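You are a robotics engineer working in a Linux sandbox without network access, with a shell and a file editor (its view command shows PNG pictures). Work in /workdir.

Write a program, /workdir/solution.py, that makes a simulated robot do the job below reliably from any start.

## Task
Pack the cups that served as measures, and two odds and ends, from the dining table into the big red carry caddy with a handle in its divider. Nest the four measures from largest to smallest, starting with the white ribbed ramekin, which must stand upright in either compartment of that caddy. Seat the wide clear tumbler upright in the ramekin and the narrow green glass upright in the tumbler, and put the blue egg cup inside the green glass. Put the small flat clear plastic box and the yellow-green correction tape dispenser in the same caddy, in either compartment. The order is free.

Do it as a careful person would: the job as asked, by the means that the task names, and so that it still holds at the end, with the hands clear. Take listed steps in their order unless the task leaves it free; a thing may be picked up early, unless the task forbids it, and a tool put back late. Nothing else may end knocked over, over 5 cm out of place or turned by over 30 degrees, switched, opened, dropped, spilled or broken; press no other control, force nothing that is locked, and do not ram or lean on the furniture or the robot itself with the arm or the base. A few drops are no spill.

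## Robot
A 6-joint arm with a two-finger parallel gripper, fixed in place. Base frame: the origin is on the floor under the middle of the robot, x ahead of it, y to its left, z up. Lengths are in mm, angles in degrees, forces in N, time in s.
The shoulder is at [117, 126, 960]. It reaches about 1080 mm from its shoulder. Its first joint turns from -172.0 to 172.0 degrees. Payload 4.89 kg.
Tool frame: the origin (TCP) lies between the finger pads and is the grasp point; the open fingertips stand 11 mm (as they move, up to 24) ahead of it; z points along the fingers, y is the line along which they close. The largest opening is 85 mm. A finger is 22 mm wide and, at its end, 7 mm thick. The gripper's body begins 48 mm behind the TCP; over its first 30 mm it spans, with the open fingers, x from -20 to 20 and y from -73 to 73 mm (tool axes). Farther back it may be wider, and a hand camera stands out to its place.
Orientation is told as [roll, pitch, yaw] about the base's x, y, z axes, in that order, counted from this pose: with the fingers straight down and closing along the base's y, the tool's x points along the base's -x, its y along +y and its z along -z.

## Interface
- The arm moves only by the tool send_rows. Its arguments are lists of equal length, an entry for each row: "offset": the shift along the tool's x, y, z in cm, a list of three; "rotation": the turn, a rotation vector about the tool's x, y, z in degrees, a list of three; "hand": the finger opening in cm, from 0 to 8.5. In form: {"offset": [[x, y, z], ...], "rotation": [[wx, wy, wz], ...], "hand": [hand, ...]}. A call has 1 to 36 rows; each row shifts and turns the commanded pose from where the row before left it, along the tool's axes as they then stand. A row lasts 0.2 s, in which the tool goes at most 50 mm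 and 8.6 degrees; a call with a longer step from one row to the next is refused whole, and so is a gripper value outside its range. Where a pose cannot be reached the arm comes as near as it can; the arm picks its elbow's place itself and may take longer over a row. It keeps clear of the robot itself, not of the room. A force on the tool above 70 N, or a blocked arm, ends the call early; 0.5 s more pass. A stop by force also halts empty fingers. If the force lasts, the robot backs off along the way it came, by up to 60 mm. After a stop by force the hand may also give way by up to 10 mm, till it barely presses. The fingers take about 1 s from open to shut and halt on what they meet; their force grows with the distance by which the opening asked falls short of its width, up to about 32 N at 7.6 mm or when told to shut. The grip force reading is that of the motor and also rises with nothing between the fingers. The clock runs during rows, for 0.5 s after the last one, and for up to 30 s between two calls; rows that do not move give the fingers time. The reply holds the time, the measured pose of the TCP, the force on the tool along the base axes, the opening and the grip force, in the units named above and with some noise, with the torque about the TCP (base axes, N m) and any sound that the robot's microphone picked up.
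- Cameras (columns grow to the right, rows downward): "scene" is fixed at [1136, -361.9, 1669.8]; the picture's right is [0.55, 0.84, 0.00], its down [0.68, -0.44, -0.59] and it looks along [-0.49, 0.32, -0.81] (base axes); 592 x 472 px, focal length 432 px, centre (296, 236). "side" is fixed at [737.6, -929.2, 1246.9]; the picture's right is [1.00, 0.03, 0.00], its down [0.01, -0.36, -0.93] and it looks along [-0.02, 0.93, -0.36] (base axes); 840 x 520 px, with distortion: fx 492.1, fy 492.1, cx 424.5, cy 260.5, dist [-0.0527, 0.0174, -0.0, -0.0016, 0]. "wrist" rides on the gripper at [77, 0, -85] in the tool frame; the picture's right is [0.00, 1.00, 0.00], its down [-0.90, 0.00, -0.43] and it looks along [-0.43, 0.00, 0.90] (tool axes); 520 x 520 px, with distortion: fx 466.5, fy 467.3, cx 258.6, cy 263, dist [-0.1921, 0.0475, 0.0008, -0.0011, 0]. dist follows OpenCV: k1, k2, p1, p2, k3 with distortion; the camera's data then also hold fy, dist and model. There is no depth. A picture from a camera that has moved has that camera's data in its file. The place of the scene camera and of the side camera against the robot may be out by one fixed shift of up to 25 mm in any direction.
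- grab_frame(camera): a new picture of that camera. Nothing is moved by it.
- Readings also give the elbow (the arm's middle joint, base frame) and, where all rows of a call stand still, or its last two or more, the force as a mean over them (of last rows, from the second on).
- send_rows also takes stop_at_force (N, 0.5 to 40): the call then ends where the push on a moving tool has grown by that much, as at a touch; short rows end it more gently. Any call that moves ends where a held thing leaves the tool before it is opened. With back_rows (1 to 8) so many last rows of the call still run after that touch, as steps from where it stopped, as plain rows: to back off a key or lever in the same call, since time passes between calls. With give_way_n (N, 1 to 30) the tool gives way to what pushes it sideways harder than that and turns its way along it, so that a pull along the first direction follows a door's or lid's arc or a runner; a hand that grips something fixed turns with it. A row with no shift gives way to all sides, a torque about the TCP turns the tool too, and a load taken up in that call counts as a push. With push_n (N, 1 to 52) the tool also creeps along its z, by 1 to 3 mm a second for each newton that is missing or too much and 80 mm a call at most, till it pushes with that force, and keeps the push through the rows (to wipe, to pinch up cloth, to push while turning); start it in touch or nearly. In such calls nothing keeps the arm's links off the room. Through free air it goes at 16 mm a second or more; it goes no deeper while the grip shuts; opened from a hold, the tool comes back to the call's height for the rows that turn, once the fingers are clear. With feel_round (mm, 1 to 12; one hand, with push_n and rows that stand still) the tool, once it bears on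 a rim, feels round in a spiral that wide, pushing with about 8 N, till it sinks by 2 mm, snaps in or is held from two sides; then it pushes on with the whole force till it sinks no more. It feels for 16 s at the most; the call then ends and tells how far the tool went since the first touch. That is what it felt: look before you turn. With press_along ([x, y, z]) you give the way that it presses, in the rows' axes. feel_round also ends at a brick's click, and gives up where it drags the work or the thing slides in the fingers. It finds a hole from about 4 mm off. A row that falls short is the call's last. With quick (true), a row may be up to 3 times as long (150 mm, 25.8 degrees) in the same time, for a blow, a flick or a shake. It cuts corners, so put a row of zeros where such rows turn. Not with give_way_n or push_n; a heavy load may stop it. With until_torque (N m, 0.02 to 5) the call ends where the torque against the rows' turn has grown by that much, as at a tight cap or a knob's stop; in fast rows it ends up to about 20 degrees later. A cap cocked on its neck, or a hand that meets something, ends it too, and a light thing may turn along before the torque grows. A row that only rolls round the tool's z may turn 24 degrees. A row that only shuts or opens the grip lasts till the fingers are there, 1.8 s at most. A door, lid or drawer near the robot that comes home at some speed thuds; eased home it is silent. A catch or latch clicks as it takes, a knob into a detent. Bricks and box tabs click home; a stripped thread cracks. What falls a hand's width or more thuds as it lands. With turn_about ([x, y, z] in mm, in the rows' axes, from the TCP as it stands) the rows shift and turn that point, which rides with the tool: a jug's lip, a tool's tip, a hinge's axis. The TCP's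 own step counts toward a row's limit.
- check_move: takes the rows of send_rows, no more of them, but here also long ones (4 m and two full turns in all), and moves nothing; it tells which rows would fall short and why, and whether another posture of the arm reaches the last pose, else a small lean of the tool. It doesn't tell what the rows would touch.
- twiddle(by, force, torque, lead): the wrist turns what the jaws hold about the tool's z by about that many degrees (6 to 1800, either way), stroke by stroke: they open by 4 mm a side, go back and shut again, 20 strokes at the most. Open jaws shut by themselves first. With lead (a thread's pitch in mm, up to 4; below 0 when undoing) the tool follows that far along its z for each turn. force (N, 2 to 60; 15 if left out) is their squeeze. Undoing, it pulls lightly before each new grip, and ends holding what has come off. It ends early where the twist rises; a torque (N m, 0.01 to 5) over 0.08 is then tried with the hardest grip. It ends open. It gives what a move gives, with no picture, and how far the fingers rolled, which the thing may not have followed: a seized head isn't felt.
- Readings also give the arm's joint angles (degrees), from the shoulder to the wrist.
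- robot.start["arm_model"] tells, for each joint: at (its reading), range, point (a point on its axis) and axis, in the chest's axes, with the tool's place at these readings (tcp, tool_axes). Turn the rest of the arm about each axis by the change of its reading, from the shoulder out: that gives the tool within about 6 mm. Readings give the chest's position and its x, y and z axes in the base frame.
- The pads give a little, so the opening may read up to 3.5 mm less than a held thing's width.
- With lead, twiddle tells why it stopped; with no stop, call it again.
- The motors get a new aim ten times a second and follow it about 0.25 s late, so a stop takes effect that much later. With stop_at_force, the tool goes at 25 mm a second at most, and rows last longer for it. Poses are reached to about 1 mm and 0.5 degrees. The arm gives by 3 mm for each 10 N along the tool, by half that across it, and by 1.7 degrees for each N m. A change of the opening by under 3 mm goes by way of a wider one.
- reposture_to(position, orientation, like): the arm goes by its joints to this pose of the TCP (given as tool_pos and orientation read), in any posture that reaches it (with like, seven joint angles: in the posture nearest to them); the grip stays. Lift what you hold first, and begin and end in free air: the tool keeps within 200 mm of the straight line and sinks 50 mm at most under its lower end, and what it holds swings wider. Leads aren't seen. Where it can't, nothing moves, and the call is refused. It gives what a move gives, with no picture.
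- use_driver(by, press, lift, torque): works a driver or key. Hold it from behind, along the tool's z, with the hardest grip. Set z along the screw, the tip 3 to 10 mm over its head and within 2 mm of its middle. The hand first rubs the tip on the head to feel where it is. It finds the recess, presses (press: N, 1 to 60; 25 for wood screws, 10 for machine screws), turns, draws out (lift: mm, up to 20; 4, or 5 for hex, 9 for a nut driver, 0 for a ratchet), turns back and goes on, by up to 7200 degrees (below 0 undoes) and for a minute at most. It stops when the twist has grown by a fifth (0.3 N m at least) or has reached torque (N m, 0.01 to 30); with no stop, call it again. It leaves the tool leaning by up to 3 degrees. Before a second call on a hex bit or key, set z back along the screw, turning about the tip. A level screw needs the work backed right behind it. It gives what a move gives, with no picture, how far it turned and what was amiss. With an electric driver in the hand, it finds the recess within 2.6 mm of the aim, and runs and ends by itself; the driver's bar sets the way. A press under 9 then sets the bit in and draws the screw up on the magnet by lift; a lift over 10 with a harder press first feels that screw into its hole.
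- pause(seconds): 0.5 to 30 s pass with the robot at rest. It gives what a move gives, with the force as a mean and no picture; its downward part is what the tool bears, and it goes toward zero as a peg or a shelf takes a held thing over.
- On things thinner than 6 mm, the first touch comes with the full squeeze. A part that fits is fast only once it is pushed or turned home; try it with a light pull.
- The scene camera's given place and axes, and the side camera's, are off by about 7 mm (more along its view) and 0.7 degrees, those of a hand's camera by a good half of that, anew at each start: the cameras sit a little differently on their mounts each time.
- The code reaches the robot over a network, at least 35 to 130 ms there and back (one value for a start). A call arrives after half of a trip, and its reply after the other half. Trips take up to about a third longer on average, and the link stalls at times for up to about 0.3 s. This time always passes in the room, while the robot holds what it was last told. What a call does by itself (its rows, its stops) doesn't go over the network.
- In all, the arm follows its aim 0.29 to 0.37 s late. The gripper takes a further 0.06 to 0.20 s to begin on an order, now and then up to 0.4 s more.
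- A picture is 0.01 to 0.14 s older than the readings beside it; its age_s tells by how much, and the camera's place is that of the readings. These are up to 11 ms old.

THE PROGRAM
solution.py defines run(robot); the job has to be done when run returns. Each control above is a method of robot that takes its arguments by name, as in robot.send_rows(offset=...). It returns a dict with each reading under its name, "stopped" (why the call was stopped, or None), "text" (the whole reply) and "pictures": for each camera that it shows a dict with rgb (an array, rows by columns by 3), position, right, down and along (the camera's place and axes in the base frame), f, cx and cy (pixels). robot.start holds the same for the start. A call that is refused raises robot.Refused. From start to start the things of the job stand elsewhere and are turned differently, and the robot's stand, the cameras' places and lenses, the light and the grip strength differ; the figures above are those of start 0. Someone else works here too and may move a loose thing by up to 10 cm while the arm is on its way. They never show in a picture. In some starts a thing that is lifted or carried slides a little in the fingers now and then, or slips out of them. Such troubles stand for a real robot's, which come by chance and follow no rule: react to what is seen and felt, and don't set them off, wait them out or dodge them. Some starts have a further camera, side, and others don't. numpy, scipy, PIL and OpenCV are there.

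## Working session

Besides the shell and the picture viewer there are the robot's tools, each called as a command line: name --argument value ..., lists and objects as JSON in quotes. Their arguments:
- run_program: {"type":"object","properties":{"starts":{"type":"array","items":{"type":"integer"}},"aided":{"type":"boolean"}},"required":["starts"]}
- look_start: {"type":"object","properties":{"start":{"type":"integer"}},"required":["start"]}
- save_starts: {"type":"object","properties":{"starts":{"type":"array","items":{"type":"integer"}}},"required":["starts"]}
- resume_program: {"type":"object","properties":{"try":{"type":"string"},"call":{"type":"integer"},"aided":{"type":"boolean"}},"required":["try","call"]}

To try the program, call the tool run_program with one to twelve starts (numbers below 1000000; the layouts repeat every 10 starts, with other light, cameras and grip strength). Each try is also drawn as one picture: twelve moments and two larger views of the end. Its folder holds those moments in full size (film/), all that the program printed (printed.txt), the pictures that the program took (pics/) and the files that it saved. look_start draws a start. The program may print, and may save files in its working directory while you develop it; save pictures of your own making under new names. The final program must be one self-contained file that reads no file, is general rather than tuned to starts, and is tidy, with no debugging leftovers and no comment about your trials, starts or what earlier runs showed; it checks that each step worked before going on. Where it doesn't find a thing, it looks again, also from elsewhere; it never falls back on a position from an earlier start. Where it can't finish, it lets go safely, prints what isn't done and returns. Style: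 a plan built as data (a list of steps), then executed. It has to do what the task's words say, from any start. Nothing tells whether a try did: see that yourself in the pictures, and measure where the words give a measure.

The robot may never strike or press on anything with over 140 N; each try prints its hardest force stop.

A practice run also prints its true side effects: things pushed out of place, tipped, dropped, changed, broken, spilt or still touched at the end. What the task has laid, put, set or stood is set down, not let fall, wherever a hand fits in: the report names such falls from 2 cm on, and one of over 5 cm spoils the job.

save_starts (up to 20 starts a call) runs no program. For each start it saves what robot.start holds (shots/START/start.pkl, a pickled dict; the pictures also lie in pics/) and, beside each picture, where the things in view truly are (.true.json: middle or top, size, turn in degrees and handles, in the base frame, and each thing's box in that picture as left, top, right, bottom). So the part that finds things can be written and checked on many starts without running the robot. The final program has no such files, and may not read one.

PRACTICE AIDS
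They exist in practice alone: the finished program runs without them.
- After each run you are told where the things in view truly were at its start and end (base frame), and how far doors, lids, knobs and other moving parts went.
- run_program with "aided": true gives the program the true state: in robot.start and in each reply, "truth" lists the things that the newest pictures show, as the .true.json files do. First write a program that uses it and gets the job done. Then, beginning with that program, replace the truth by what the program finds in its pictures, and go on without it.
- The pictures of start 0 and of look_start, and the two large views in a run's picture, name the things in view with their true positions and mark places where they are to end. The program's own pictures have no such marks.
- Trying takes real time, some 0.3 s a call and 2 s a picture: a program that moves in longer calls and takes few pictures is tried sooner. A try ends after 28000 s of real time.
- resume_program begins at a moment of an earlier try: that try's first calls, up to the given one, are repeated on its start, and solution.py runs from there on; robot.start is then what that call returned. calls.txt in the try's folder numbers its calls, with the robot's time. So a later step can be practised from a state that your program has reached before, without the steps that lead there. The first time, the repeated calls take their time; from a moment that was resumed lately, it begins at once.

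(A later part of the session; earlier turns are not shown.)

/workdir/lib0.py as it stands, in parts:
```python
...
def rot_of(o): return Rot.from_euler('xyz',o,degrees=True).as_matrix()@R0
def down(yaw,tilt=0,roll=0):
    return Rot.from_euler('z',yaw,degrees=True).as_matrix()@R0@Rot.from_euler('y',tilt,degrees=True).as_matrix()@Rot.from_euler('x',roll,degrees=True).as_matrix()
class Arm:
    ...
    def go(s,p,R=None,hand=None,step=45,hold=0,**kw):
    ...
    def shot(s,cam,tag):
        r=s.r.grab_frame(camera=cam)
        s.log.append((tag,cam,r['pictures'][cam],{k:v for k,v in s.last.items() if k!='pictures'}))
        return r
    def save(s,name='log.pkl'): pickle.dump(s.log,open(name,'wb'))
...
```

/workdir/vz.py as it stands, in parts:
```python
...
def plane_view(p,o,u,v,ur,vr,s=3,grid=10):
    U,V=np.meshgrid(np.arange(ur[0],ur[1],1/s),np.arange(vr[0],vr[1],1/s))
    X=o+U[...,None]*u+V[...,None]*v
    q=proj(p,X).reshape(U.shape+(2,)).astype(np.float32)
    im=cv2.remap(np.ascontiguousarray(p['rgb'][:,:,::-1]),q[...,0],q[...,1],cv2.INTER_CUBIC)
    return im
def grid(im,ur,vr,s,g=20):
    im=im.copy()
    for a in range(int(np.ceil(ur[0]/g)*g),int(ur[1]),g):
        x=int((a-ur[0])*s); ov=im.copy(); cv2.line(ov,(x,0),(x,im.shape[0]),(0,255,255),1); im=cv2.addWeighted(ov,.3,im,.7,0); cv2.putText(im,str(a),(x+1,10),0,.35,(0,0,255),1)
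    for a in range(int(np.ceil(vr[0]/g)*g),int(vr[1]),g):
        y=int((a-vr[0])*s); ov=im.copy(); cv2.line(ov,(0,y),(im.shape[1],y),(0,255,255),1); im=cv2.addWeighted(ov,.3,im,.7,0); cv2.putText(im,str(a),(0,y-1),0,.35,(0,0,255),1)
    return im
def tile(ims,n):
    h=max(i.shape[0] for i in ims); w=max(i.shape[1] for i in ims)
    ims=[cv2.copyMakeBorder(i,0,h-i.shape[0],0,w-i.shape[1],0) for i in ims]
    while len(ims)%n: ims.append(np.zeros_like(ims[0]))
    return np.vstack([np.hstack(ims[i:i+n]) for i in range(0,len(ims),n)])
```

run_program --starts '[0]'

```text
start 0: the program ran to its end; ended at 126 s after 96 calls; force stops 0; side effects: none; picture: runs/003_start0/film.png
truly, at the start (base frame, mm): ramekin middle [621.0, -180.0, 795.0], turned 179.0 degrees; carry caddy middle [741.0, 50.0, 876.0], turned 0.0 degrees; tumbler middle [760.0, -200.0, 816.0], turned 180.0 degrees; water glass middle [937.0, -361.0, 835.0], turned 154.0 degrees; egg cup middle [650.0, -320.0, 801.0], turned 180.0 degrees; clear clip box middle [635.0, -437.0, 781.0], turned -175.0 degrees; correction tape middle [809.0, -370.0, 792.0], turned -32.0 degrees
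truly, at the end (base frame, mm): ramekin middle [621.0, -180.0, 795.0], turned 179.0 degrees; carry caddy middle [741.0, 50.0, 876.0], turned 0.0 degrees; tumbler middle [760.0, -200.0, 816.0], turned 180.0 degrees; water glass middle [937.0, -361.0, 835.0], turned 154.0 degrees; egg cup middle [650.0, -320.0, 801.0], turned 180.0 degrees; clear clip box middle [635.0, -437.0, 781.0], turned -175.0 degrees; correction tape middle [809.0, -370.0, 792.0], turned -32.0 degrees; crumpled paper bag middle [957.0, -476.0, 808.0], turned -180.0 degrees; envelope middle [1060.0, -342.0, 772.0], turned -100.0 degrees; coin purse middle [1074.0, -456.0, 792.0], turned -150.0 degrees; kraft gift bag middle [968.0, -76.0, 851.0], turned -96.0 degrees; stapled statement middle [694.0, -633.0, 772.0], turned -178.0 degrees; envelope middle [779.0, -674.0, 788.0], turned -93.0 degrees; envelope middle [815.0, -678.0, 788.0], turned -98.0 degrees; envelope middle [754.0, -670.0, 787.0], turned -93.0 degrees; catalog middle [738.0, -662.0, 776.0], turned 178.0 degrees
 926.9] -> [681.7, -318.9, 927.5] [-0.1, 15.0, 0.2] F [-0.8, -0.5, -0.2] w 84.8 0.0 t 90.1 None
go [ 680.3 -320.  1030. ] -> [681.4, -321.6, 1031.6] [-0.2, 14.9, 0.2] F [0.4, -0.8, -0.4] w 84.8 0.1 t 91.6 None
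go [ 582.7 -358.9 1030. ] -> [582.7, -359.3, 1029.9] [-0.2, -34.9, 30.1] F [-0.5, 0.6, 0.0] w 84.8 0.0 t 94.0 None
go [ 582.7 -358.9  904.8] -> [582.0, -359.2, 905.6] [-0.1, -34.9, 30.1] F [-0.6, -0.6, 0.9] w 84.8 0.0 t 95.6 None
go [ 582.7 -358.9 1030. ] -> [584.4, -355.6, 1029.8] [-0.2, -34.9, 30.1] F [-0.5, 1.4, -0.1] w 84.8 0.1 t 97.1 None
go [ 665.3 -437.  1030. ] -> [666.0, -435.6, 1030.1] [0.1, 15.0, 0.2] F [0.4, 0.2, -0.1] w 84.8 0.0 t 99.5 None
go [ 665.3 -437.   906.9] -> [666.9, -435.5, 906.2] [0.1, 15.1, 0.2] F [0.0, -0.6, 0.4] w 84.8 0.1 t 101.1 None
go [ 665.3 -437.  1030. ] -> [666.5, -436.2, 1029.9] [0.1, 15.0, 0.2] F [0.5, 0.1, 1.6] w 84.8 0.1 t 102.6 None
go [ 576.7 -437.  1030. ] -> [577.8, -436.8, 1030.3] [0.1, -25.1, 0.1] F [-0.1, -0.3, -0.5] w 84.8 0.0 t 104.7 None
go [ 576.7 -437.   896.7] -> [576.4, -435.3, 898.6] [0.1, -25.1, 0.1] F [0.1, -0.2, 0.0] w 84.8 0.0 t 106.3 None
go [ 576.7 -437.  1030. ] -> [577.4, -436.2, 1028.3] [0.1, -25.1, 0.0] F [0.1, -0.9, 0.3] w 84.8 0.0 t 107.8 None
go [ 814.2 -370.  1030. ] -> [813.5, -370.3, 1028.3] [0.1, 4.9, 0.0] F [-0.3, -0.4, 0.7] w 84.8 0.1 t 109.9 None
go [ 814.2 -370.   929.9] -> [813.4, -369.2, 930.0] [0.1, 4.9, 0.0] F [-0.2, -0.5, -0.3] w 84.8 0.0 t 111.5 None
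go [ 754.2 -370.  1030. ] -> [753.7, -368.9, 1030.5] [0.1, 4.8, 0.0] F [-0.6, 0.9, 0.3] w 84.8 0.1 t 113.0 None
go [ 743.2 -408.  1030. ] -> [742.9, -408.2, 1031.0] [0.0, -30.0, 30.1] F [-0.4, 0.0, -0.1] w 84.8 0.0 t 115.0 None
go [ 743.2 -408.   907.5] -> [744.9, -408.0, 909.8] [0.1, -30.0, 30.0] F [0.5, 0.3, -0.1] w 84.8 0.1 t 116.6 None
go [ 743.2 -408.  1030. ] -> [744.0, -407.6, 1029.3] [0.0, -29.9, 30.0] F [0.3, -0.4, -0.2] w 84.8 0.0 t 118.2 None
go [ 874.8 -338.4 1030. ] -> [875.8, -337.1, 1029.4] [0.1, -15.1, -20.1] F [-0.6, 0.5, -0.2] w 84.8 0.1 t 120.5 None
go [ 874.8 -338.4 1005.8] -> [875.5, -337.2, 1005.2] [0.1, -15.1, -20.1] F [-0.7, 1.3, 0.0] w 84.8 0.0 t 121.8 None
go [ 874.8 -338.4 1030. ] -> [875.7, -338.2, 1029.5] [0.1, -15.1, -20.1] F [0.2, -0.3, -0.3] w 84.8 0.0 t 122.8 None
go [ 824.3 -361.  1030. ] -> [825.8, -360.1, 1029.5] [0.1, -40.2, -0.1] F [0.8, -0.5, -0.5] w 84.8 0.0 t 124.5 None
go [ 824.3 -361.   952.4] -> [825.4, -360.3, 951.4] [0.2, -40.2, -0.1] F [0.1, -0.6, -0.2] w 84.8 0.1 t 125.9 None
```

```bash
cd /workdir; grep -c UNREACH runs/003_start0/printed.txt; python3 -c "
from vz import *
L=pickle.load(open('runs/003_start0/log.pkl','rb'))
D={t+c[0]:(p,r) for t,c,p,r in L}
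ims=[]
for t,ax in [('y60_85',1),('y60_50',1),('y60_25',1),('y60_0',1),('ym30_85',0),('y0_0',0)]:
    p,r=D[t+'s']; R=rot_of(r['orientation']); o=np.array(r['tool_pos'])
    ur,vr=(-130,130),(-260,40)
    im=plane_view(p,o,R[:,ax],R[:,2],ur,vr,2)
    im=(255*(im/255.)**.6).astype(np.uint8)
    ims.append(grid(im,ur,vr,2))
cv2.imwrite('v/a.png',tile(ims,3))
print(D['y60_85s'][0]['position'],D['y60_85s'][1]['tool_pos'])
"
```

```text
0
[ 737.6 -929.2 1246.9] [500.0, -660.5, 1080.5]
```

View /workdir/v/a.png

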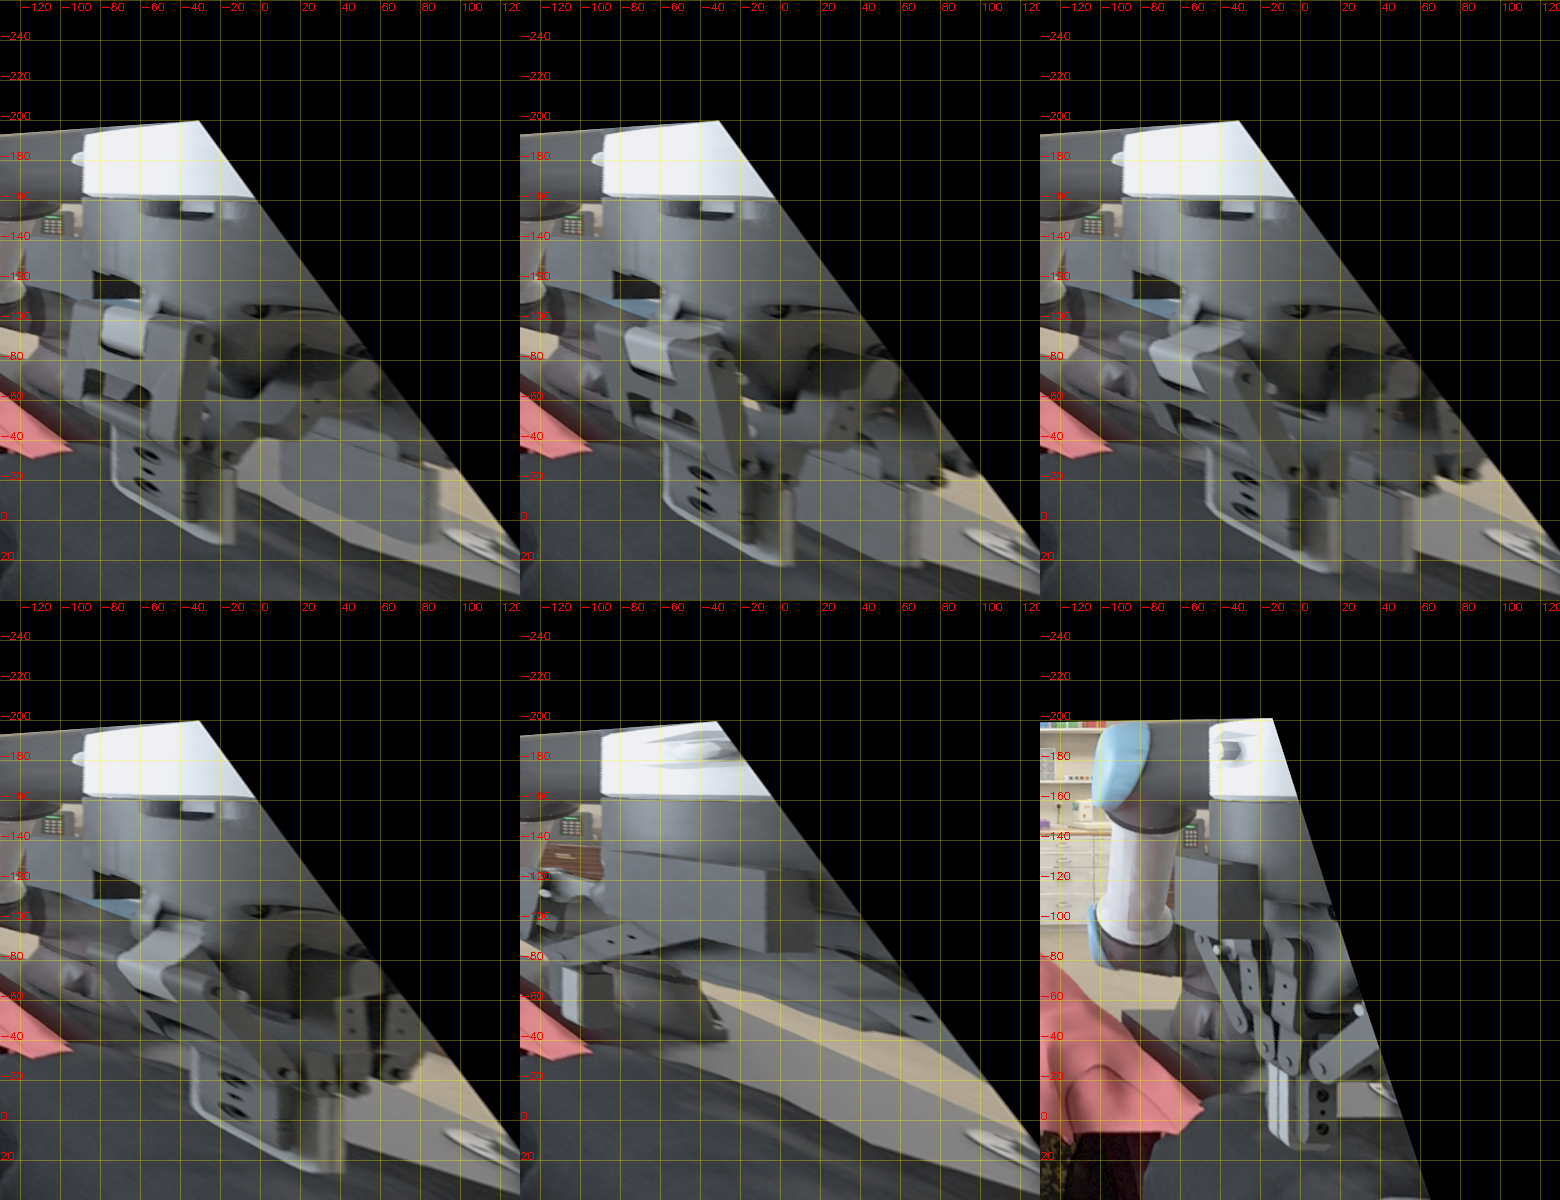

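```bash
cd /workdir; python3 -c "
from vz import *
L=pickle.load(open('runs/003_start0/log.pkl','rb'))
D={t:(p,r) for t,c,p,r in L if c=='wrist'}
cv2.imwrite('v/a.png',tile([D[t][0]['rgb'][:,:,::-1] for t in 'caddy caddy_b caddy_c caddy_d'.split()],2))
cv2.imwrite('v/b.png',tile([D[t][0]['rgb'][40:400,80:440,::-1] for t in 'ram tum egg glass ram_s tum_s egg_s glass_s box box_s tape tape_s'.split()],4))
"
cat > exp1.py <<'E'
def run(robot):
    a=Arm(robot)
    c=robot.start['pictures']['side']
    h=c['along'].copy(); h[2]=0; h/=np.linalg.norm(h)
    p=c['position']+h*520; p[2]=1060
    az=np.degrees(np.arctan2(h[1],h[0]))
    a.go([p[0],p[1],1200],down(az),hold=1)
    a.go(p,down(az,-10),hold=1)
    for w in (85,70,50,25,10,0):
        a.go(a.p,hand=w,hold=5); a.shot('side',f'f_{w}')
    a.go(p,down(az-90,0,-10),hold=1); a.shot('side','s_0')
    a.go(a.p,hand=85,hold=5); a.shot('side','s_85')
    a.go(p,down(az-170,10),hold=1); a.shot('side','b_85')
    a.save()
E
cat lib0.py exp1.py > solution.py
```

```text
(no output)
```

View /workdir/v/a.png

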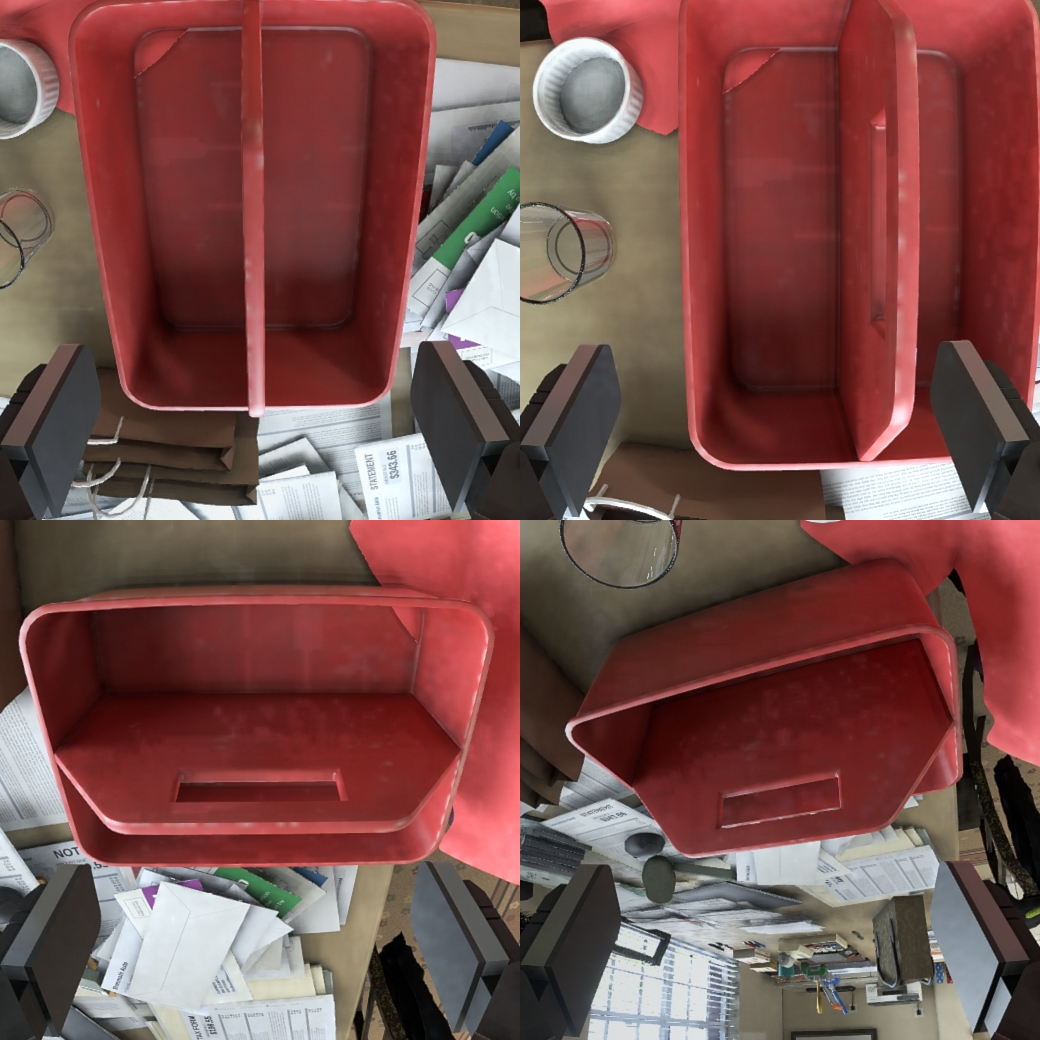

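View /workdir/v/b.png

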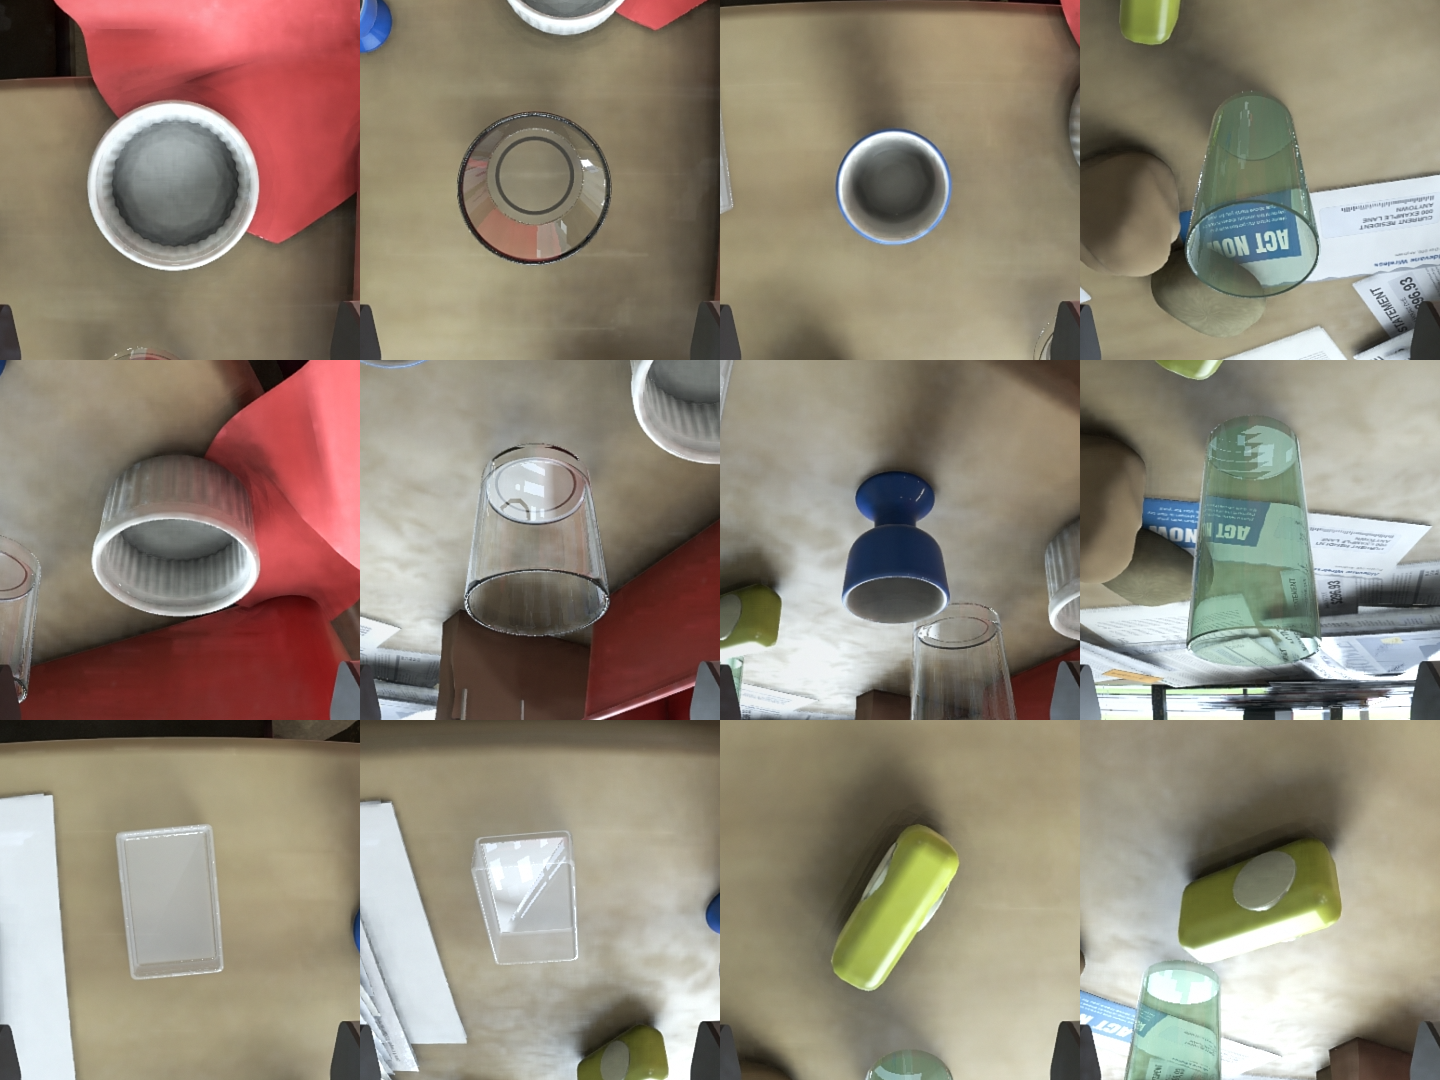

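run_program --starts '[11]'

```text
start 11: the program ran to its end; ended at 28 s after 20 calls; force stops 0; side effects: none; picture: runs/004_start11/film.png
truly, at the start (base frame, mm): ramekin middle [621.0, -130.0, 795.0], turned 179.0 degrees; carry caddy middle [741.0, 100.0, 876.0], turned 0.0 degrees; tumbler middle [760.0, -150.0, 816.0], turned 180.0 degrees; water glass middle [922.0, -257.0, 835.0], turned 138.0 degrees; egg cup middle [650.0, -270.0, 801.0], turned 180.0 degrees; clear clip box middle [635.0, -387.0, 781.0], turned -175.0 degrees; correction tape middle [831.0, -253.0, 792.0], turned -78.0 degrees
truly, at the end (base frame, mm): ramekin middle [621.0, -130.0, 795.0], turned 179.0 degrees; carry caddy middle [741.0, 100.0, 876.0], turned 0.0 degrees; tumbler middle [760.0, -150.0, 816.0], turned 180.0 degrees; water glass middle [922.0, -257.0, 835.0], turned 138.0 degrees; egg cup middle [650.0, -270.0, 801.0], turned 180.0 degrees; clear clip box middle [635.0, -387.0, 781.0], turned -175.0 degrees; correction tape middle [831.0, -253.0, 792.0], turned -78.0 degrees; plum sweater middle [412.0, -116.0, 722.0], turned 95.0 degrees; gym towel middle [233.0, -539.0, 871.0], its own corners [[362.0, -631.0, 894.0], [350.0, -449.0, 849.0], [160.0, -462.0, 773.0], [116.0, -632.0, 824.0]], 72% lying open; coral t-shirt middle [370.0, 24.0, 806.0], its own corners (two of the hem, then the upper outer ends) [[433.0, 331.0, 705.0], [243.0, 279.0, 627.0], [261.0, -195.0, 614.0], [647.0, -91.0, 771.0]], the middle of its top edge [397.0, -233.0, 822.0], 56% lying open; black hoodie middle [270.0, -361.0, 663.0], turned 92.0 degrees
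go [ 475.  -277.2 1200. ] -> [474.7, -278.5, 1199.1] [0.1, 0.0, 42.4] F [-0.2, -0.5, 0.1] w 85.0 0.1 t 2.1 None
go [ 475.  -277.2 1060. ] -> [475.2, -279.2, 1059.8] [-0.2, -9.7, 42.6] F [-0.5, -0.1, -0.8] w 85.0 0.1 t 3.8 None
go [ 475.  -277.2 1060. ] -> [475.2, -279.1, 1059.9] [-0.2, -9.7, 42.6] F [-0.7, -0.4, -0.8] w 85.0 0.0 t 5.7 None
go [ 475.  -277.2 1060. ] -> [475.1, -279.2, 1059.8] [-0.3, -10.2, 42.6] F [0.1, -0.6, 0.7] w 70.1 0.0 t 8.1 None
go [ 475.  -277.2 1060. ] -> [475.1, -279.2, 1059.9] [-0.3, -10.2, 42.6] F [-0.6, -0.3, -0.5] w 50.3 0.0 t 10.9 None
go [ 475.  -277.2 1060. ] -> [475.1, -279.2, 1059.9] [-0.3, -10.2, 42.6] F [-0.5, 0.3, -0.3] w 24.9 0.1 t 13.3 None
go [ 475.  -277.2 1060. ] -> [475.1, -279.2, 1059.9] [-0.3, -10.2, 42.6] F [-0.7, 0.5, 1.0] w 10.1 0.1 t 15.8 None
go [ 475.  -277.2 1060. ] -> [475.1, -279.2, 1059.8] [-0.3, -10.2, 42.6] F [-0.5, -0.3, 0.2] w 0.1 19.9 t 18.2 None
go [ 475.  -277.2 1060. ] -> [474.5, -277.7, 1059.6] [10.2, 0.1, -47.7] F [-0.5, 0.0, -0.5] w 0.1 20.1 t 21.6 None
go [ 475.  -277.2 1060. ] -> [474.6, -277.7, 1059.6] [10.2, 0.1, -47.6] F [-0.5, -1.0, 0.8] w 85.2 0.1 t 24.9 None
go [ 475.  -277.2 1060. ] -> [474.9, -276.7, 1059.6] [-0.1, 10.1, -127.6] F [0.5, -0.8, 0.1] w 85.2 0.1 t 28.1 None
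```

```bash
cd /workdir; python3 -c "
from vz import *
L=pickle.load(open('runs/004_start11/log.pkl','rb'))
D={t:(p,r) for t,c,p,r in L}
ims=[]
for t,ax in [('f_85',1),('f_50',1),('f_10',1),('f_0',1),('s_0',0),('b_85',1)]:
    p,r=D[t]; R=rot_of(r['orientation']); o=np.array(r['tool_pos'])
    ur,vr=(-100,130),(-200,40)
    im=plane_view(p,o,R[:,ax],R[:,2],ur,vr,2.3)
    im=(255*(im/255.)**.6).astype(np.uint8)
    ims.append(grid(im,ur,vr,2.3))
cv2.imwrite('v/a.png',tile(ims,3))
L=pickle.load(open('runs/003_start0/log.pkl','rb'))
D={t:(p,r) for t,c,p,r in L if c=='wrist'}
ims=[]
for t,xy in [('ram_s',(621,-180)),('tum_s',(760,-200)),('egg_s',(650,-320)),('glass_s',(937,-361))]:
    p,r=D[t]; o=np.array([*xy,770.]); d=o-p['position']; u=np.cross(d,[0,0,1]); u/=np.linalg.norm(u)
    ur,vr=(-55,55),(-150,25)
    ims.append(grid(plane_view(p,o,u,np.array([0,0,-1.]),ur,vr,3.6),ur,vr,3.6,10))
cv2.imwrite('v/b.png',tile(ims,4))
"
```

```text
(no output)
```

View /workdir/v/a.png

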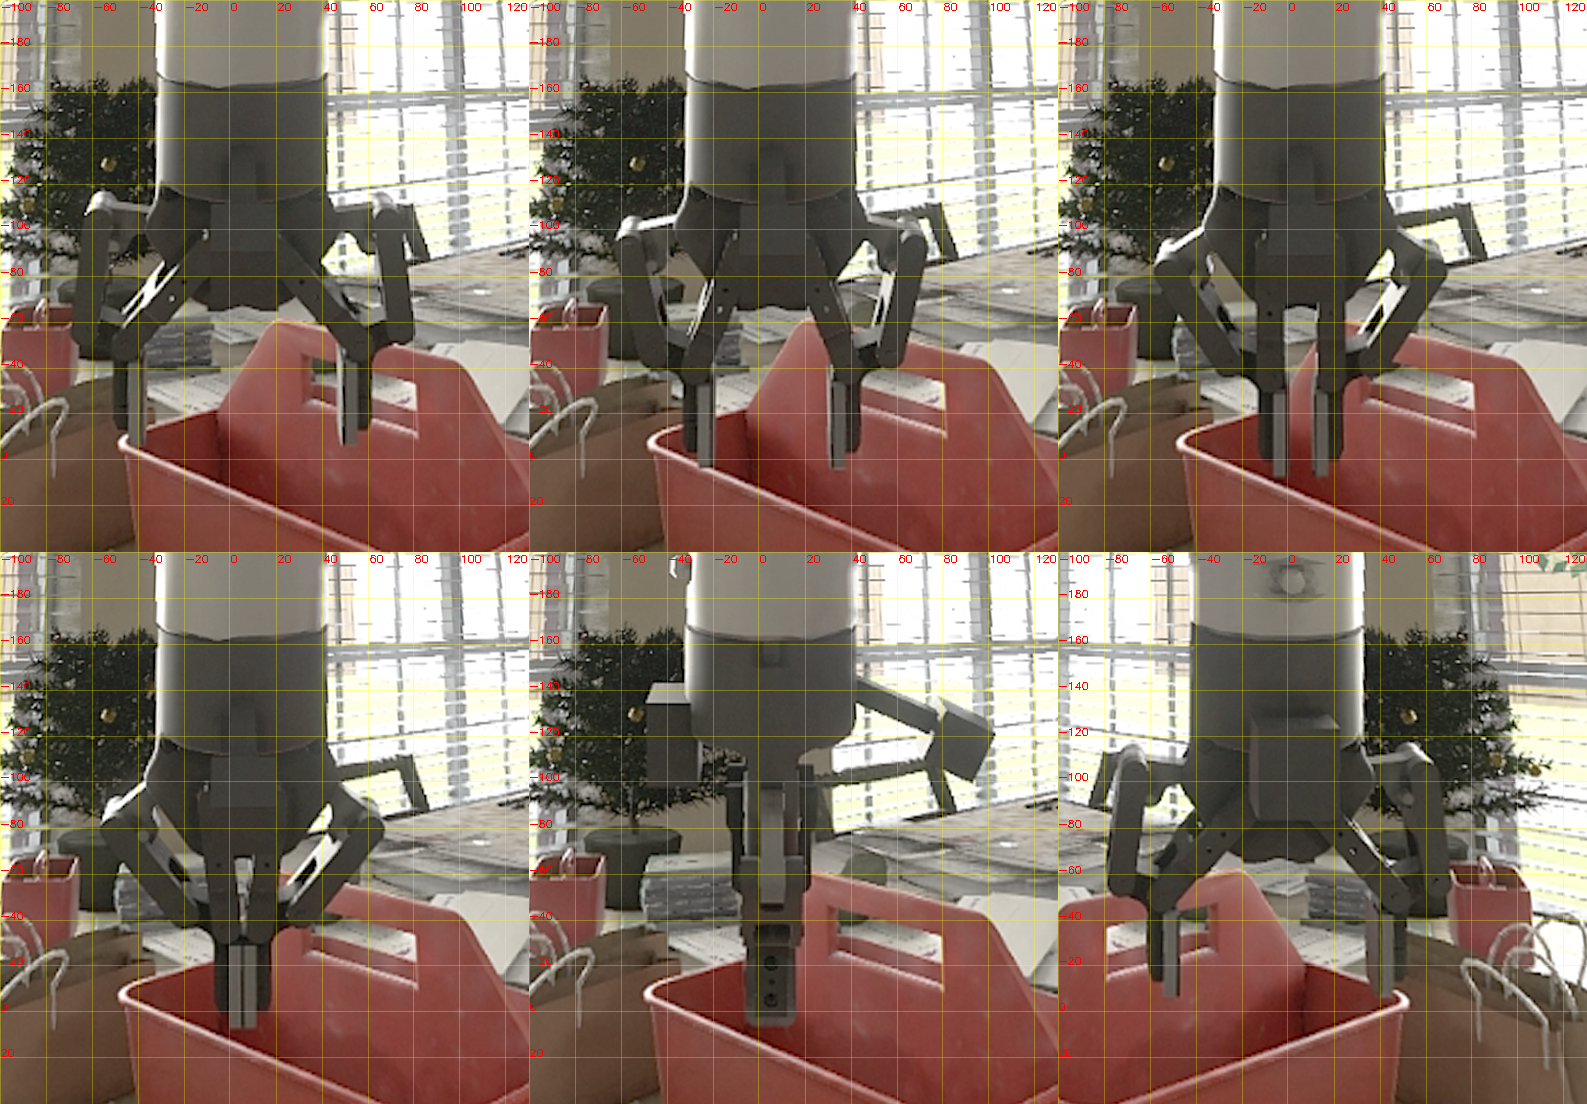

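View /workdir/v/b.png

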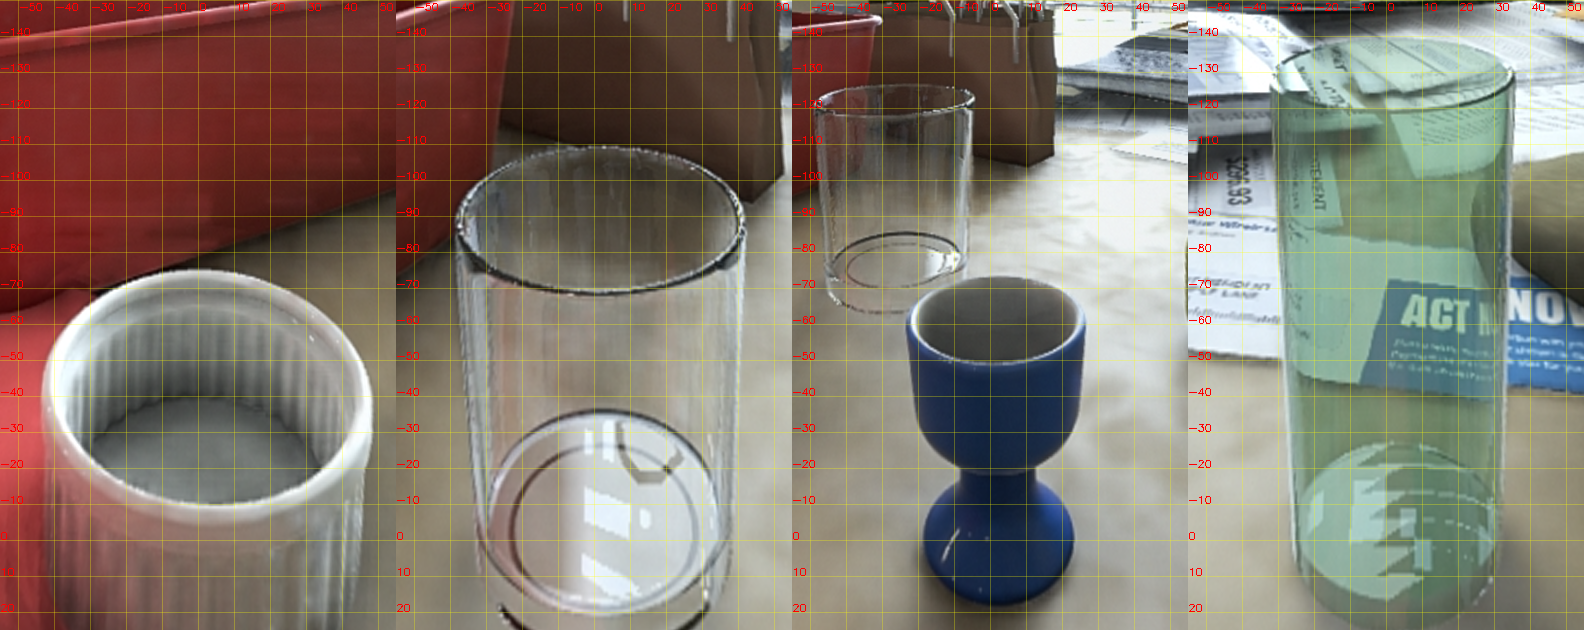

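```bash
cd /workdir; python3 -c "
from vz import *
L=pickle.load(open('runs/003_start0/log.pkl','rb'))
D={t:(p,r) for t,c,p,r in L if c=='wrist'}
X,Y,Z=np.eye(3)
g=lambda im:(255*(im/255.)**.7).astype(np.uint8)
ims=[]
ur,vr=(-195,195),(-230,20)
ims.append(grid(g(plane_view(D['caddy_d'][0],np.array([741,45,770.]),X,-Z,ur,vr,2)),ur,vr,2))
ims.append(grid(g(plane_view(D['caddy_c'][0],np.array([741,45,770.]),X,-Z,ur,vr,2)),ur,vr,2))
ur,vr=(-195,195),(-145,145)
ims.append(grid(g(plane_view(D['caddy'][0],np.array([741,50,774.]),X,-Y,ur,vr,2)),ur,vr,2))
ims.append(grid(g(plane_view(D['caddy'][0],np.array([741,50,890.]),X,-Y,ur,vr,2)),ur,vr,2))
cv2.imwrite('v/a.png',tile(ims,2))
"
```

```text
(no output)
```

View /workdir/v/a.png

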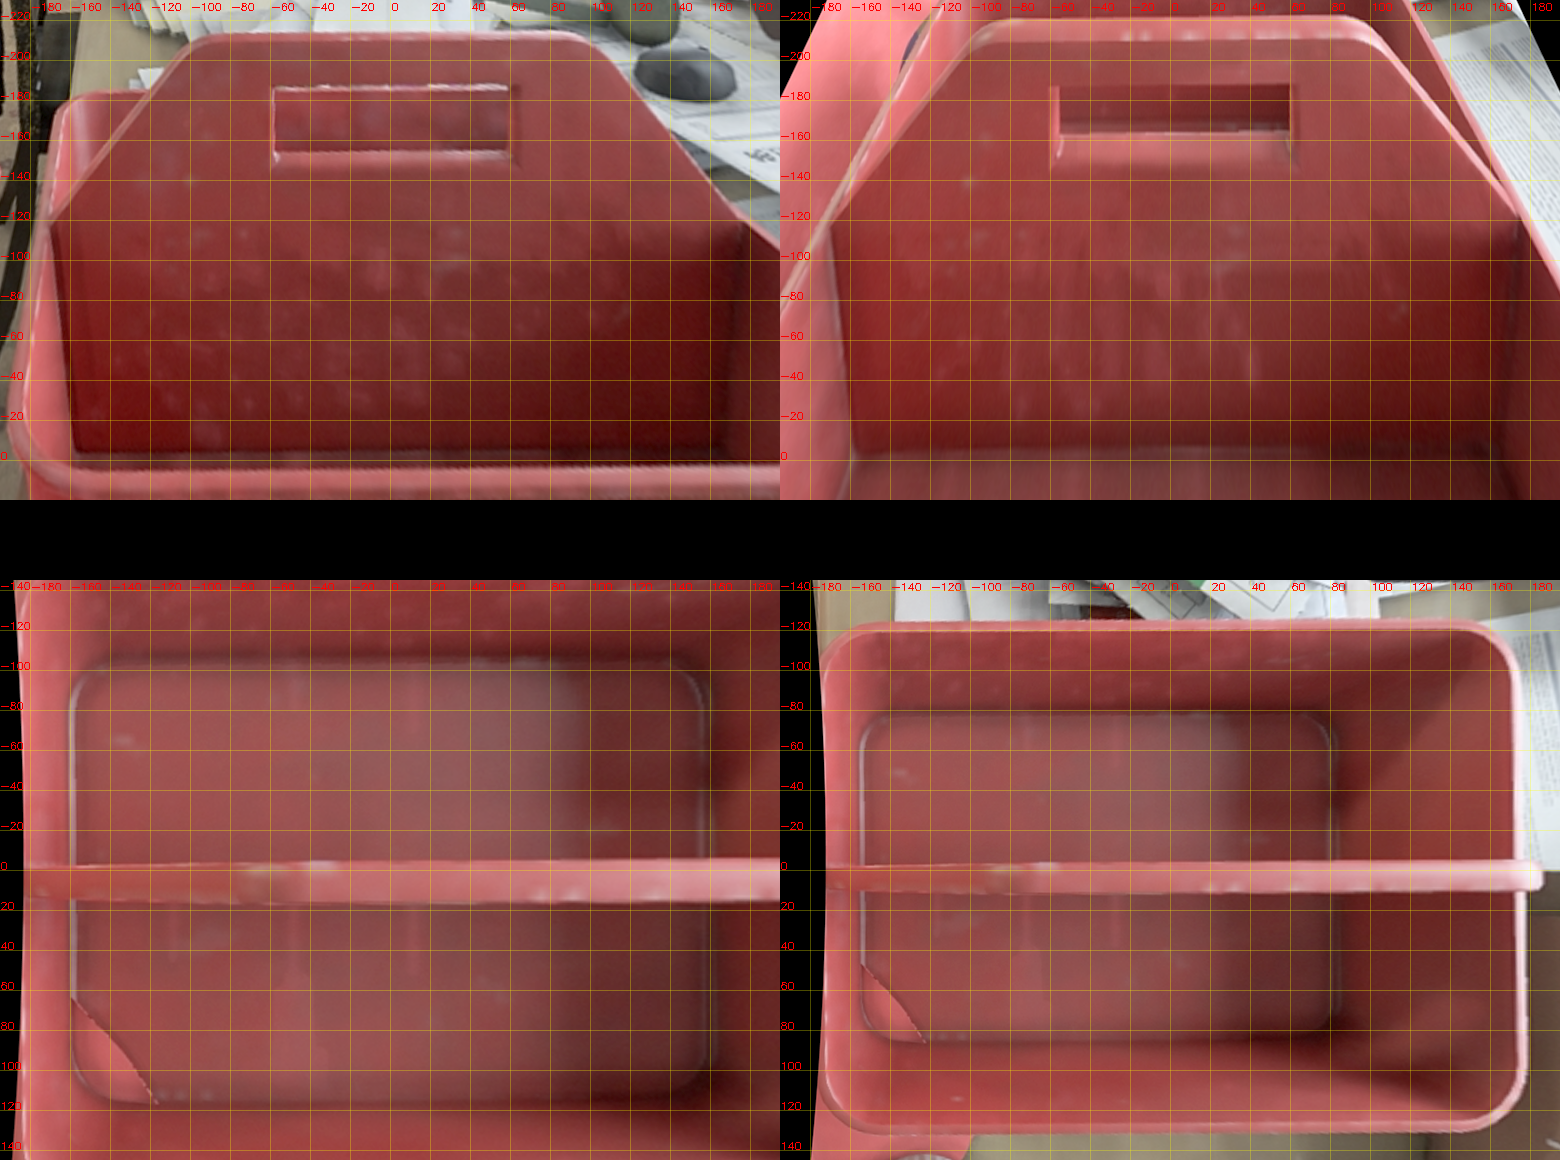

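```bash
cd /workdir; cat > exp1.py <<'E'
def run(robot):
    a=Arm(robot)
    T={t['name']:t for t in robot.start['truth']}
    def see(name,tag):
        r=a.shot('wrist',tag); tt=r['truth']
        for t in tt:
            if t['name'] in name: print('   ##',tag,t['name'],t['centre'],'tilt',t['tilt'],t['foot_top_z']); T[t['name']]=t
        print('   ## torque',a.last['wrist_torque'])
    def over(p,R,z=1100,hand=None):
        a.go([a.p[0],a.p[1],max(a.p[2],z)]); a.go([p[0],p[1],z],R,hand=hand)
    nest=np.array([741+30,50-61,774.])
    # ramekin: rim pinch
    c=np.array(T['ramekin']['centre']); R=down(105); y=R[:,1]
    p=c-y*42; p[2]=818
    over(p,R,hand=30); a.go(p+[0,0,50]); a.go(p,step=15,hold=1)
    a.go(p,hand=0,hold=5); see(['ramekin'],'ram_grip')
    a.go(p+[0,0,60],step=15,hold=3); see(['ramekin'],'ram_lift')
    q=nest-y*42; q[2]=774+48
    over(q,R); a.go(q+[0,0,15],step=30,hold=1); see(['ramekin'],'ram_low')
    a.go(q-[0,0,10],step=5,stop_at_force=4); see(['ramekin'],'ram_touch')
    a.go(a.p,hand=25,hold=4); a.go(a.p+[0,0,60],step=20); over(q,R,1050); see(['ramekin','carry caddy'],'ram_done')
    # tumbler: outer grip
    c=np.array(T['tumbler']['centre']); R=down(90,-10)
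    p=c.copy(); p[2]=862-16
    over(p,R,hand=85); a.go(p+[0,0,45],hold=1); see(['tumbler'],'tum_hover'); a.go(p,step=10,hold=1,stop_at_force=5)
    a.go(p,hand=0,hold=5); see(['tumbler'],'tum_grip')
    a.go(p+[0,0,60],step=15,hold=3); see(['tumbler'],'tum_lift')
    q=np.array(T['ramekin']['centre']); q[2]=774+76
    over(q,R); a.go(q+[0,0,130],step=30,hold=1); see(['tumbler'],'tum_above'); a.go(q+[0,0,60],step=30,hold=1); see(['tumbler'],'tum_low')
    a.go(q-[0,0,10],step=5,stop_at_force=4); see(['tumbler'],'tum_touch')
    a.go(a.p,hand=85,hold=4); a.go(a.p+[0,0,60],step=20); over(q,R,1050); see(['ramekin','tumbler'],'tum_done')
    # glass
    c=np.array(T['water glass']['centre']); R=down(-22,-20)
    p=c.copy(); p[2]=900-16
    over(p-[30,0,0],R,1050,hand=85); a.go(p+[0,0,45],hold=1); see(['water glass'],'gl_hover'); a.go(p,step=10,hold=1,stop_at_force=5)
    a.go(p,hand=0,hold=5); see(['water glass'],'gl_grip')
    a.go(p+[0,0,60],step=15,hold=3); see(['water glass'],'gl_lift')
    a.go(p+[-100,0,200])
    R=down(90,-20)
    q=np.array(T['tumbler']['centre']); q[2]=T['tumbler']['foot_top_z'][0]+114
    over(q,R); a.go(q+[0,0,110],step=30,hold=1); see(['water glass'],'gl_low')
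    a.go(q+[0,0,30],step=15)
    a.go(q-[0,0,10],step=5,stop_at_force=4); see(['water glass'],'gl_touch')
    a.go(a.p,hand=85,hold=4); a.go(a.p+[0,0,60],step=20); over(q,R,1080); see(['ramekin','tumbler','water glass'],'gl_done')
    # egg cup: from inside
    c=np.array(T['egg cup']['centre']); R=down(90)
    p=c.copy(); p[2]=832+24-12
    over(p,R,hand=0); a.go(p+[0,0,45],hold=1); see(['egg cup'],'egg_hover'); a.go(p,step=10,hold=1,stop_at_force=5)
    for w in (12,20,28,40): a.go(p,hand=w,hold=3); see(['egg cup'],'egg_grip%d'%w)
    a.go(p+[0,0,60],step=15,hold=3); see(['egg cup'],'egg_lift')
    q=np.array(T['water glass']['centre']); q[2]=T['water glass']['foot_top_z'][1]+74
    over(q,R); a.go(q+[0,0,15],step=30,hold=1); see(['egg cup'],'egg_low')
    a.go(q-[0,0,110],step=5,stop_at_force=3); see(['egg cup','water glass'],'egg_touch')
    a.go(a.p+[0,0,2]); a.go(a.p,hand=0,hold=4); see(['egg cup'],'egg_rel'); a.go(a.p+[0,0,60],step=20); over(q,R,1080); see(['ramekin','tumbler','water glass','egg cup'],'egg_done')
    a.save()
E
cat lib0.py exp1.py > solution.py
```

```text
(no output)
```

run_program --starts '[0]' --aided true

```text
start 0: the program ran to its end; ended at 128 s after 91 calls; force stops 1, the hardest at 79 N; side effects: ramekin was dropped, not set down; ramekin was let fall 6 cm into its place; picture: runs/005_start0/film.png
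truly, at the start (base frame, mm): ramekin middle [621.0, -180.0, 795.0], turned 179.0 degrees; carry caddy middle [741.0, 50.0, 876.0], turned 0.0 degrees; tumbler middle [760.0, -200.0, 816.0], turned 180.0 degrees; water glass middle [937.0, -361.0, 835.0], turned 154.0 degrees; egg cup middle [650.0, -320.0, 801.0], turned 180.0 degrees; clear clip box middle [635.0, -437.0, 781.0], turned -175.0 degrees; correction tape middle [809.0, -370.0, 792.0], turned -32.0 degrees
truly, at the end (base frame, mm): ramekin middle [824.0, -14.0, 797.0], turned -151.0 degrees; carry caddy middle [744.0, 49.0, 876.0], turned -1.0 degrees; tumbler middle [824.0, -14.0, 828.0], turned -180.0 degrees; water glass middle [822.0, -13.0, 859.0], turned -94.0 degrees; egg cup middle [602.0, -283.0, 793.0], turned -132.0 degrees; clear clip box middle [635.0, -437.0, 781.0], turned -175.0 degrees; correction tape middle [809.0, -370.0, 792.0], turned -32.0 degrees; kraft gift bag middle [968.0, -76.0, 851.0], turned -96.0 degrees; kraft gift bag middle [1064.0, -52.0, 853.0], turned -94.0 degrees; large envelope middle [829.0, 335.0, 848.0], turned -124.0 degrees; envelope middle [846.0, 344.0, 852.0], turned -111.0 degrees; envelope middle [830.0, 357.0, 866.0], turned -76.0 degrees; envelope middle [841.0, 359.0, 869.0], turned -110.0 degrees; stapled statement middle [1095.0, 127.0, 771.0], turned -80.0 degrees; large envelope middle [801.0, 337.0, 823.0], turned -131.0 degrees; envelope middle [818.0, 341.0, 828.0], turned -126.0 degrees
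.0]
   ## torque [-0.03, -0.01, -0.01]
go [ 650. -320.  844.] -> [651.5, -320.3, 843.6] [-0.1, 0.1, 90.2] F [-0.5, 0.0, -0.3] w 28.8 0.1 t 105.8 None
   ## egg_grip28 egg cup [651.0, -319.0, 801.0] tilt 1 [770.0, 833.0]
   ## torque [0.02, 0.03, 0.01]
go [ 650. -320.  844.] -> [651.5, -320.3, 843.6] [-0.1, 0.1, 90.2] F [0.2, 0.0, 0.0] w 42.6 0.1 t 107.8 None
   ## egg_grip40 egg cup [651.0, -317.0, 802.0] tilt 4 [769.0, 835.0]
   ## torque [-0.02, -0.01, -0.05]
go [ 650. -320.  904.] -> [651.8, -321.2, 903.7] [0.3, -0.1, 90.2] F [-0.1, 0.1, 0.0] w 40.5 0.1 t 110.1 None
   ## egg_lift egg cup [602.0, -283.0, 793.0] tilt 86 [756.0, 830.0]
   ## torque [0.01, 0.0, 0.0]
go [ 650. -320. 1100.] -> [651.9, -322.9, 1099.6] [0.2, -0.1, 90.2] F [-0.5, 1.4, 0.0] w 40.5 0.1 t 112.0 None
go [ 822.  -13. 1100.] -> [820.6, -11.9, 1100.1] [0.2, -0.2, 90.2] F [-0.5, 0.6, -0.1] w 40.5 0.1 t 114.4 None
go [ 822.  -13. 1014.] -> [822.9, -13.1, 1015.3] [0.1, -0.3, 90.2] F [-0.4, 0.5, -0.4] w 40.5 0.0 t 116.0 None
   ## egg_low egg cup [602.0, -283.0, 793.0] tilt 86 [756.0, 830.0]
   ## torque [0.0, -0.01, 0.05]
go [822. -13. 889.] -> [822.7, -13.1, 940.8] [0.1, -0.3, 90.2] F [-0.3, 0.6, 1.9] w 40.5 0.7 t 120.2 stopped in row 17: the force on the tool changed by as much as was asked; the commanded pose now lies on the row's line, as far along as the tool got
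   ## egg_touch water glass [822.0, -13.0, 859.0] tilt 0 [794.0, 925.0]
   ## egg_touch egg cup [602.0, -283.0, 793.0] tilt 86 [756.0, 830.0]
   ## torque [-0.02, 0.02, -0.04]
go [822.7 -13.1 942.8] -> [822.2, -13.9, 942.8] [0.1, -0.3, 90.2] F [0.2, 0.6, 0.3] w 40.5 0.0 t 121.3 None
go [822.7 -13.1 942.8] -> [822.3, -13.9, 942.8] [0.1, -0.3, 90.2] F [-0.4, 0.3, -0.7] w 0.1 22.2 t 123.7 None
   ## egg_rel egg cup [602.0, -283.0, 793.0] tilt 86 [756.0, 830.0]
   ## torque [-0.04, 0.0, -0.05]
go [ 822.7  -13.1 1002.8] -> [822.5, -14.2, 1002.1] [0.1, -0.3, 90.2] F [0.5, -0.5, 0.3] w 0.1 22.1 t 125.2 None
go [ 822.7  -13.1 1080. ] -> [822.8, -14.2, 1078.4] [0.1, -0.3, 90.2] F [-0.3, 0.4, 0.0] w 0.1 21.6 t 126.4 None
go [ 822.  -13. 1080.] -> [822.2, -15.2, 1078.2] [-0.3, 0.0, 90.2] F [-0.2, -0.8, 0.5] w 0.1 21.9 t 127.4 None
   ## egg_done ramekin [824.0, -14.0, 797.0] tilt 0 [774.0, 821.0]
   ## egg_done tumbler [824.0, -14.0, 828.0] tilt 0 [782.0, 874.0]
   ## egg_done water glass [822.0, -13.0, 859.0] tilt 0 [794.0, 925.0]
   ## egg_done egg cup [602.0, -283.0, 793.0] tilt 86 [756.0, 830.0]
   ## torque [-0.03, -0.02, -0.01]
```

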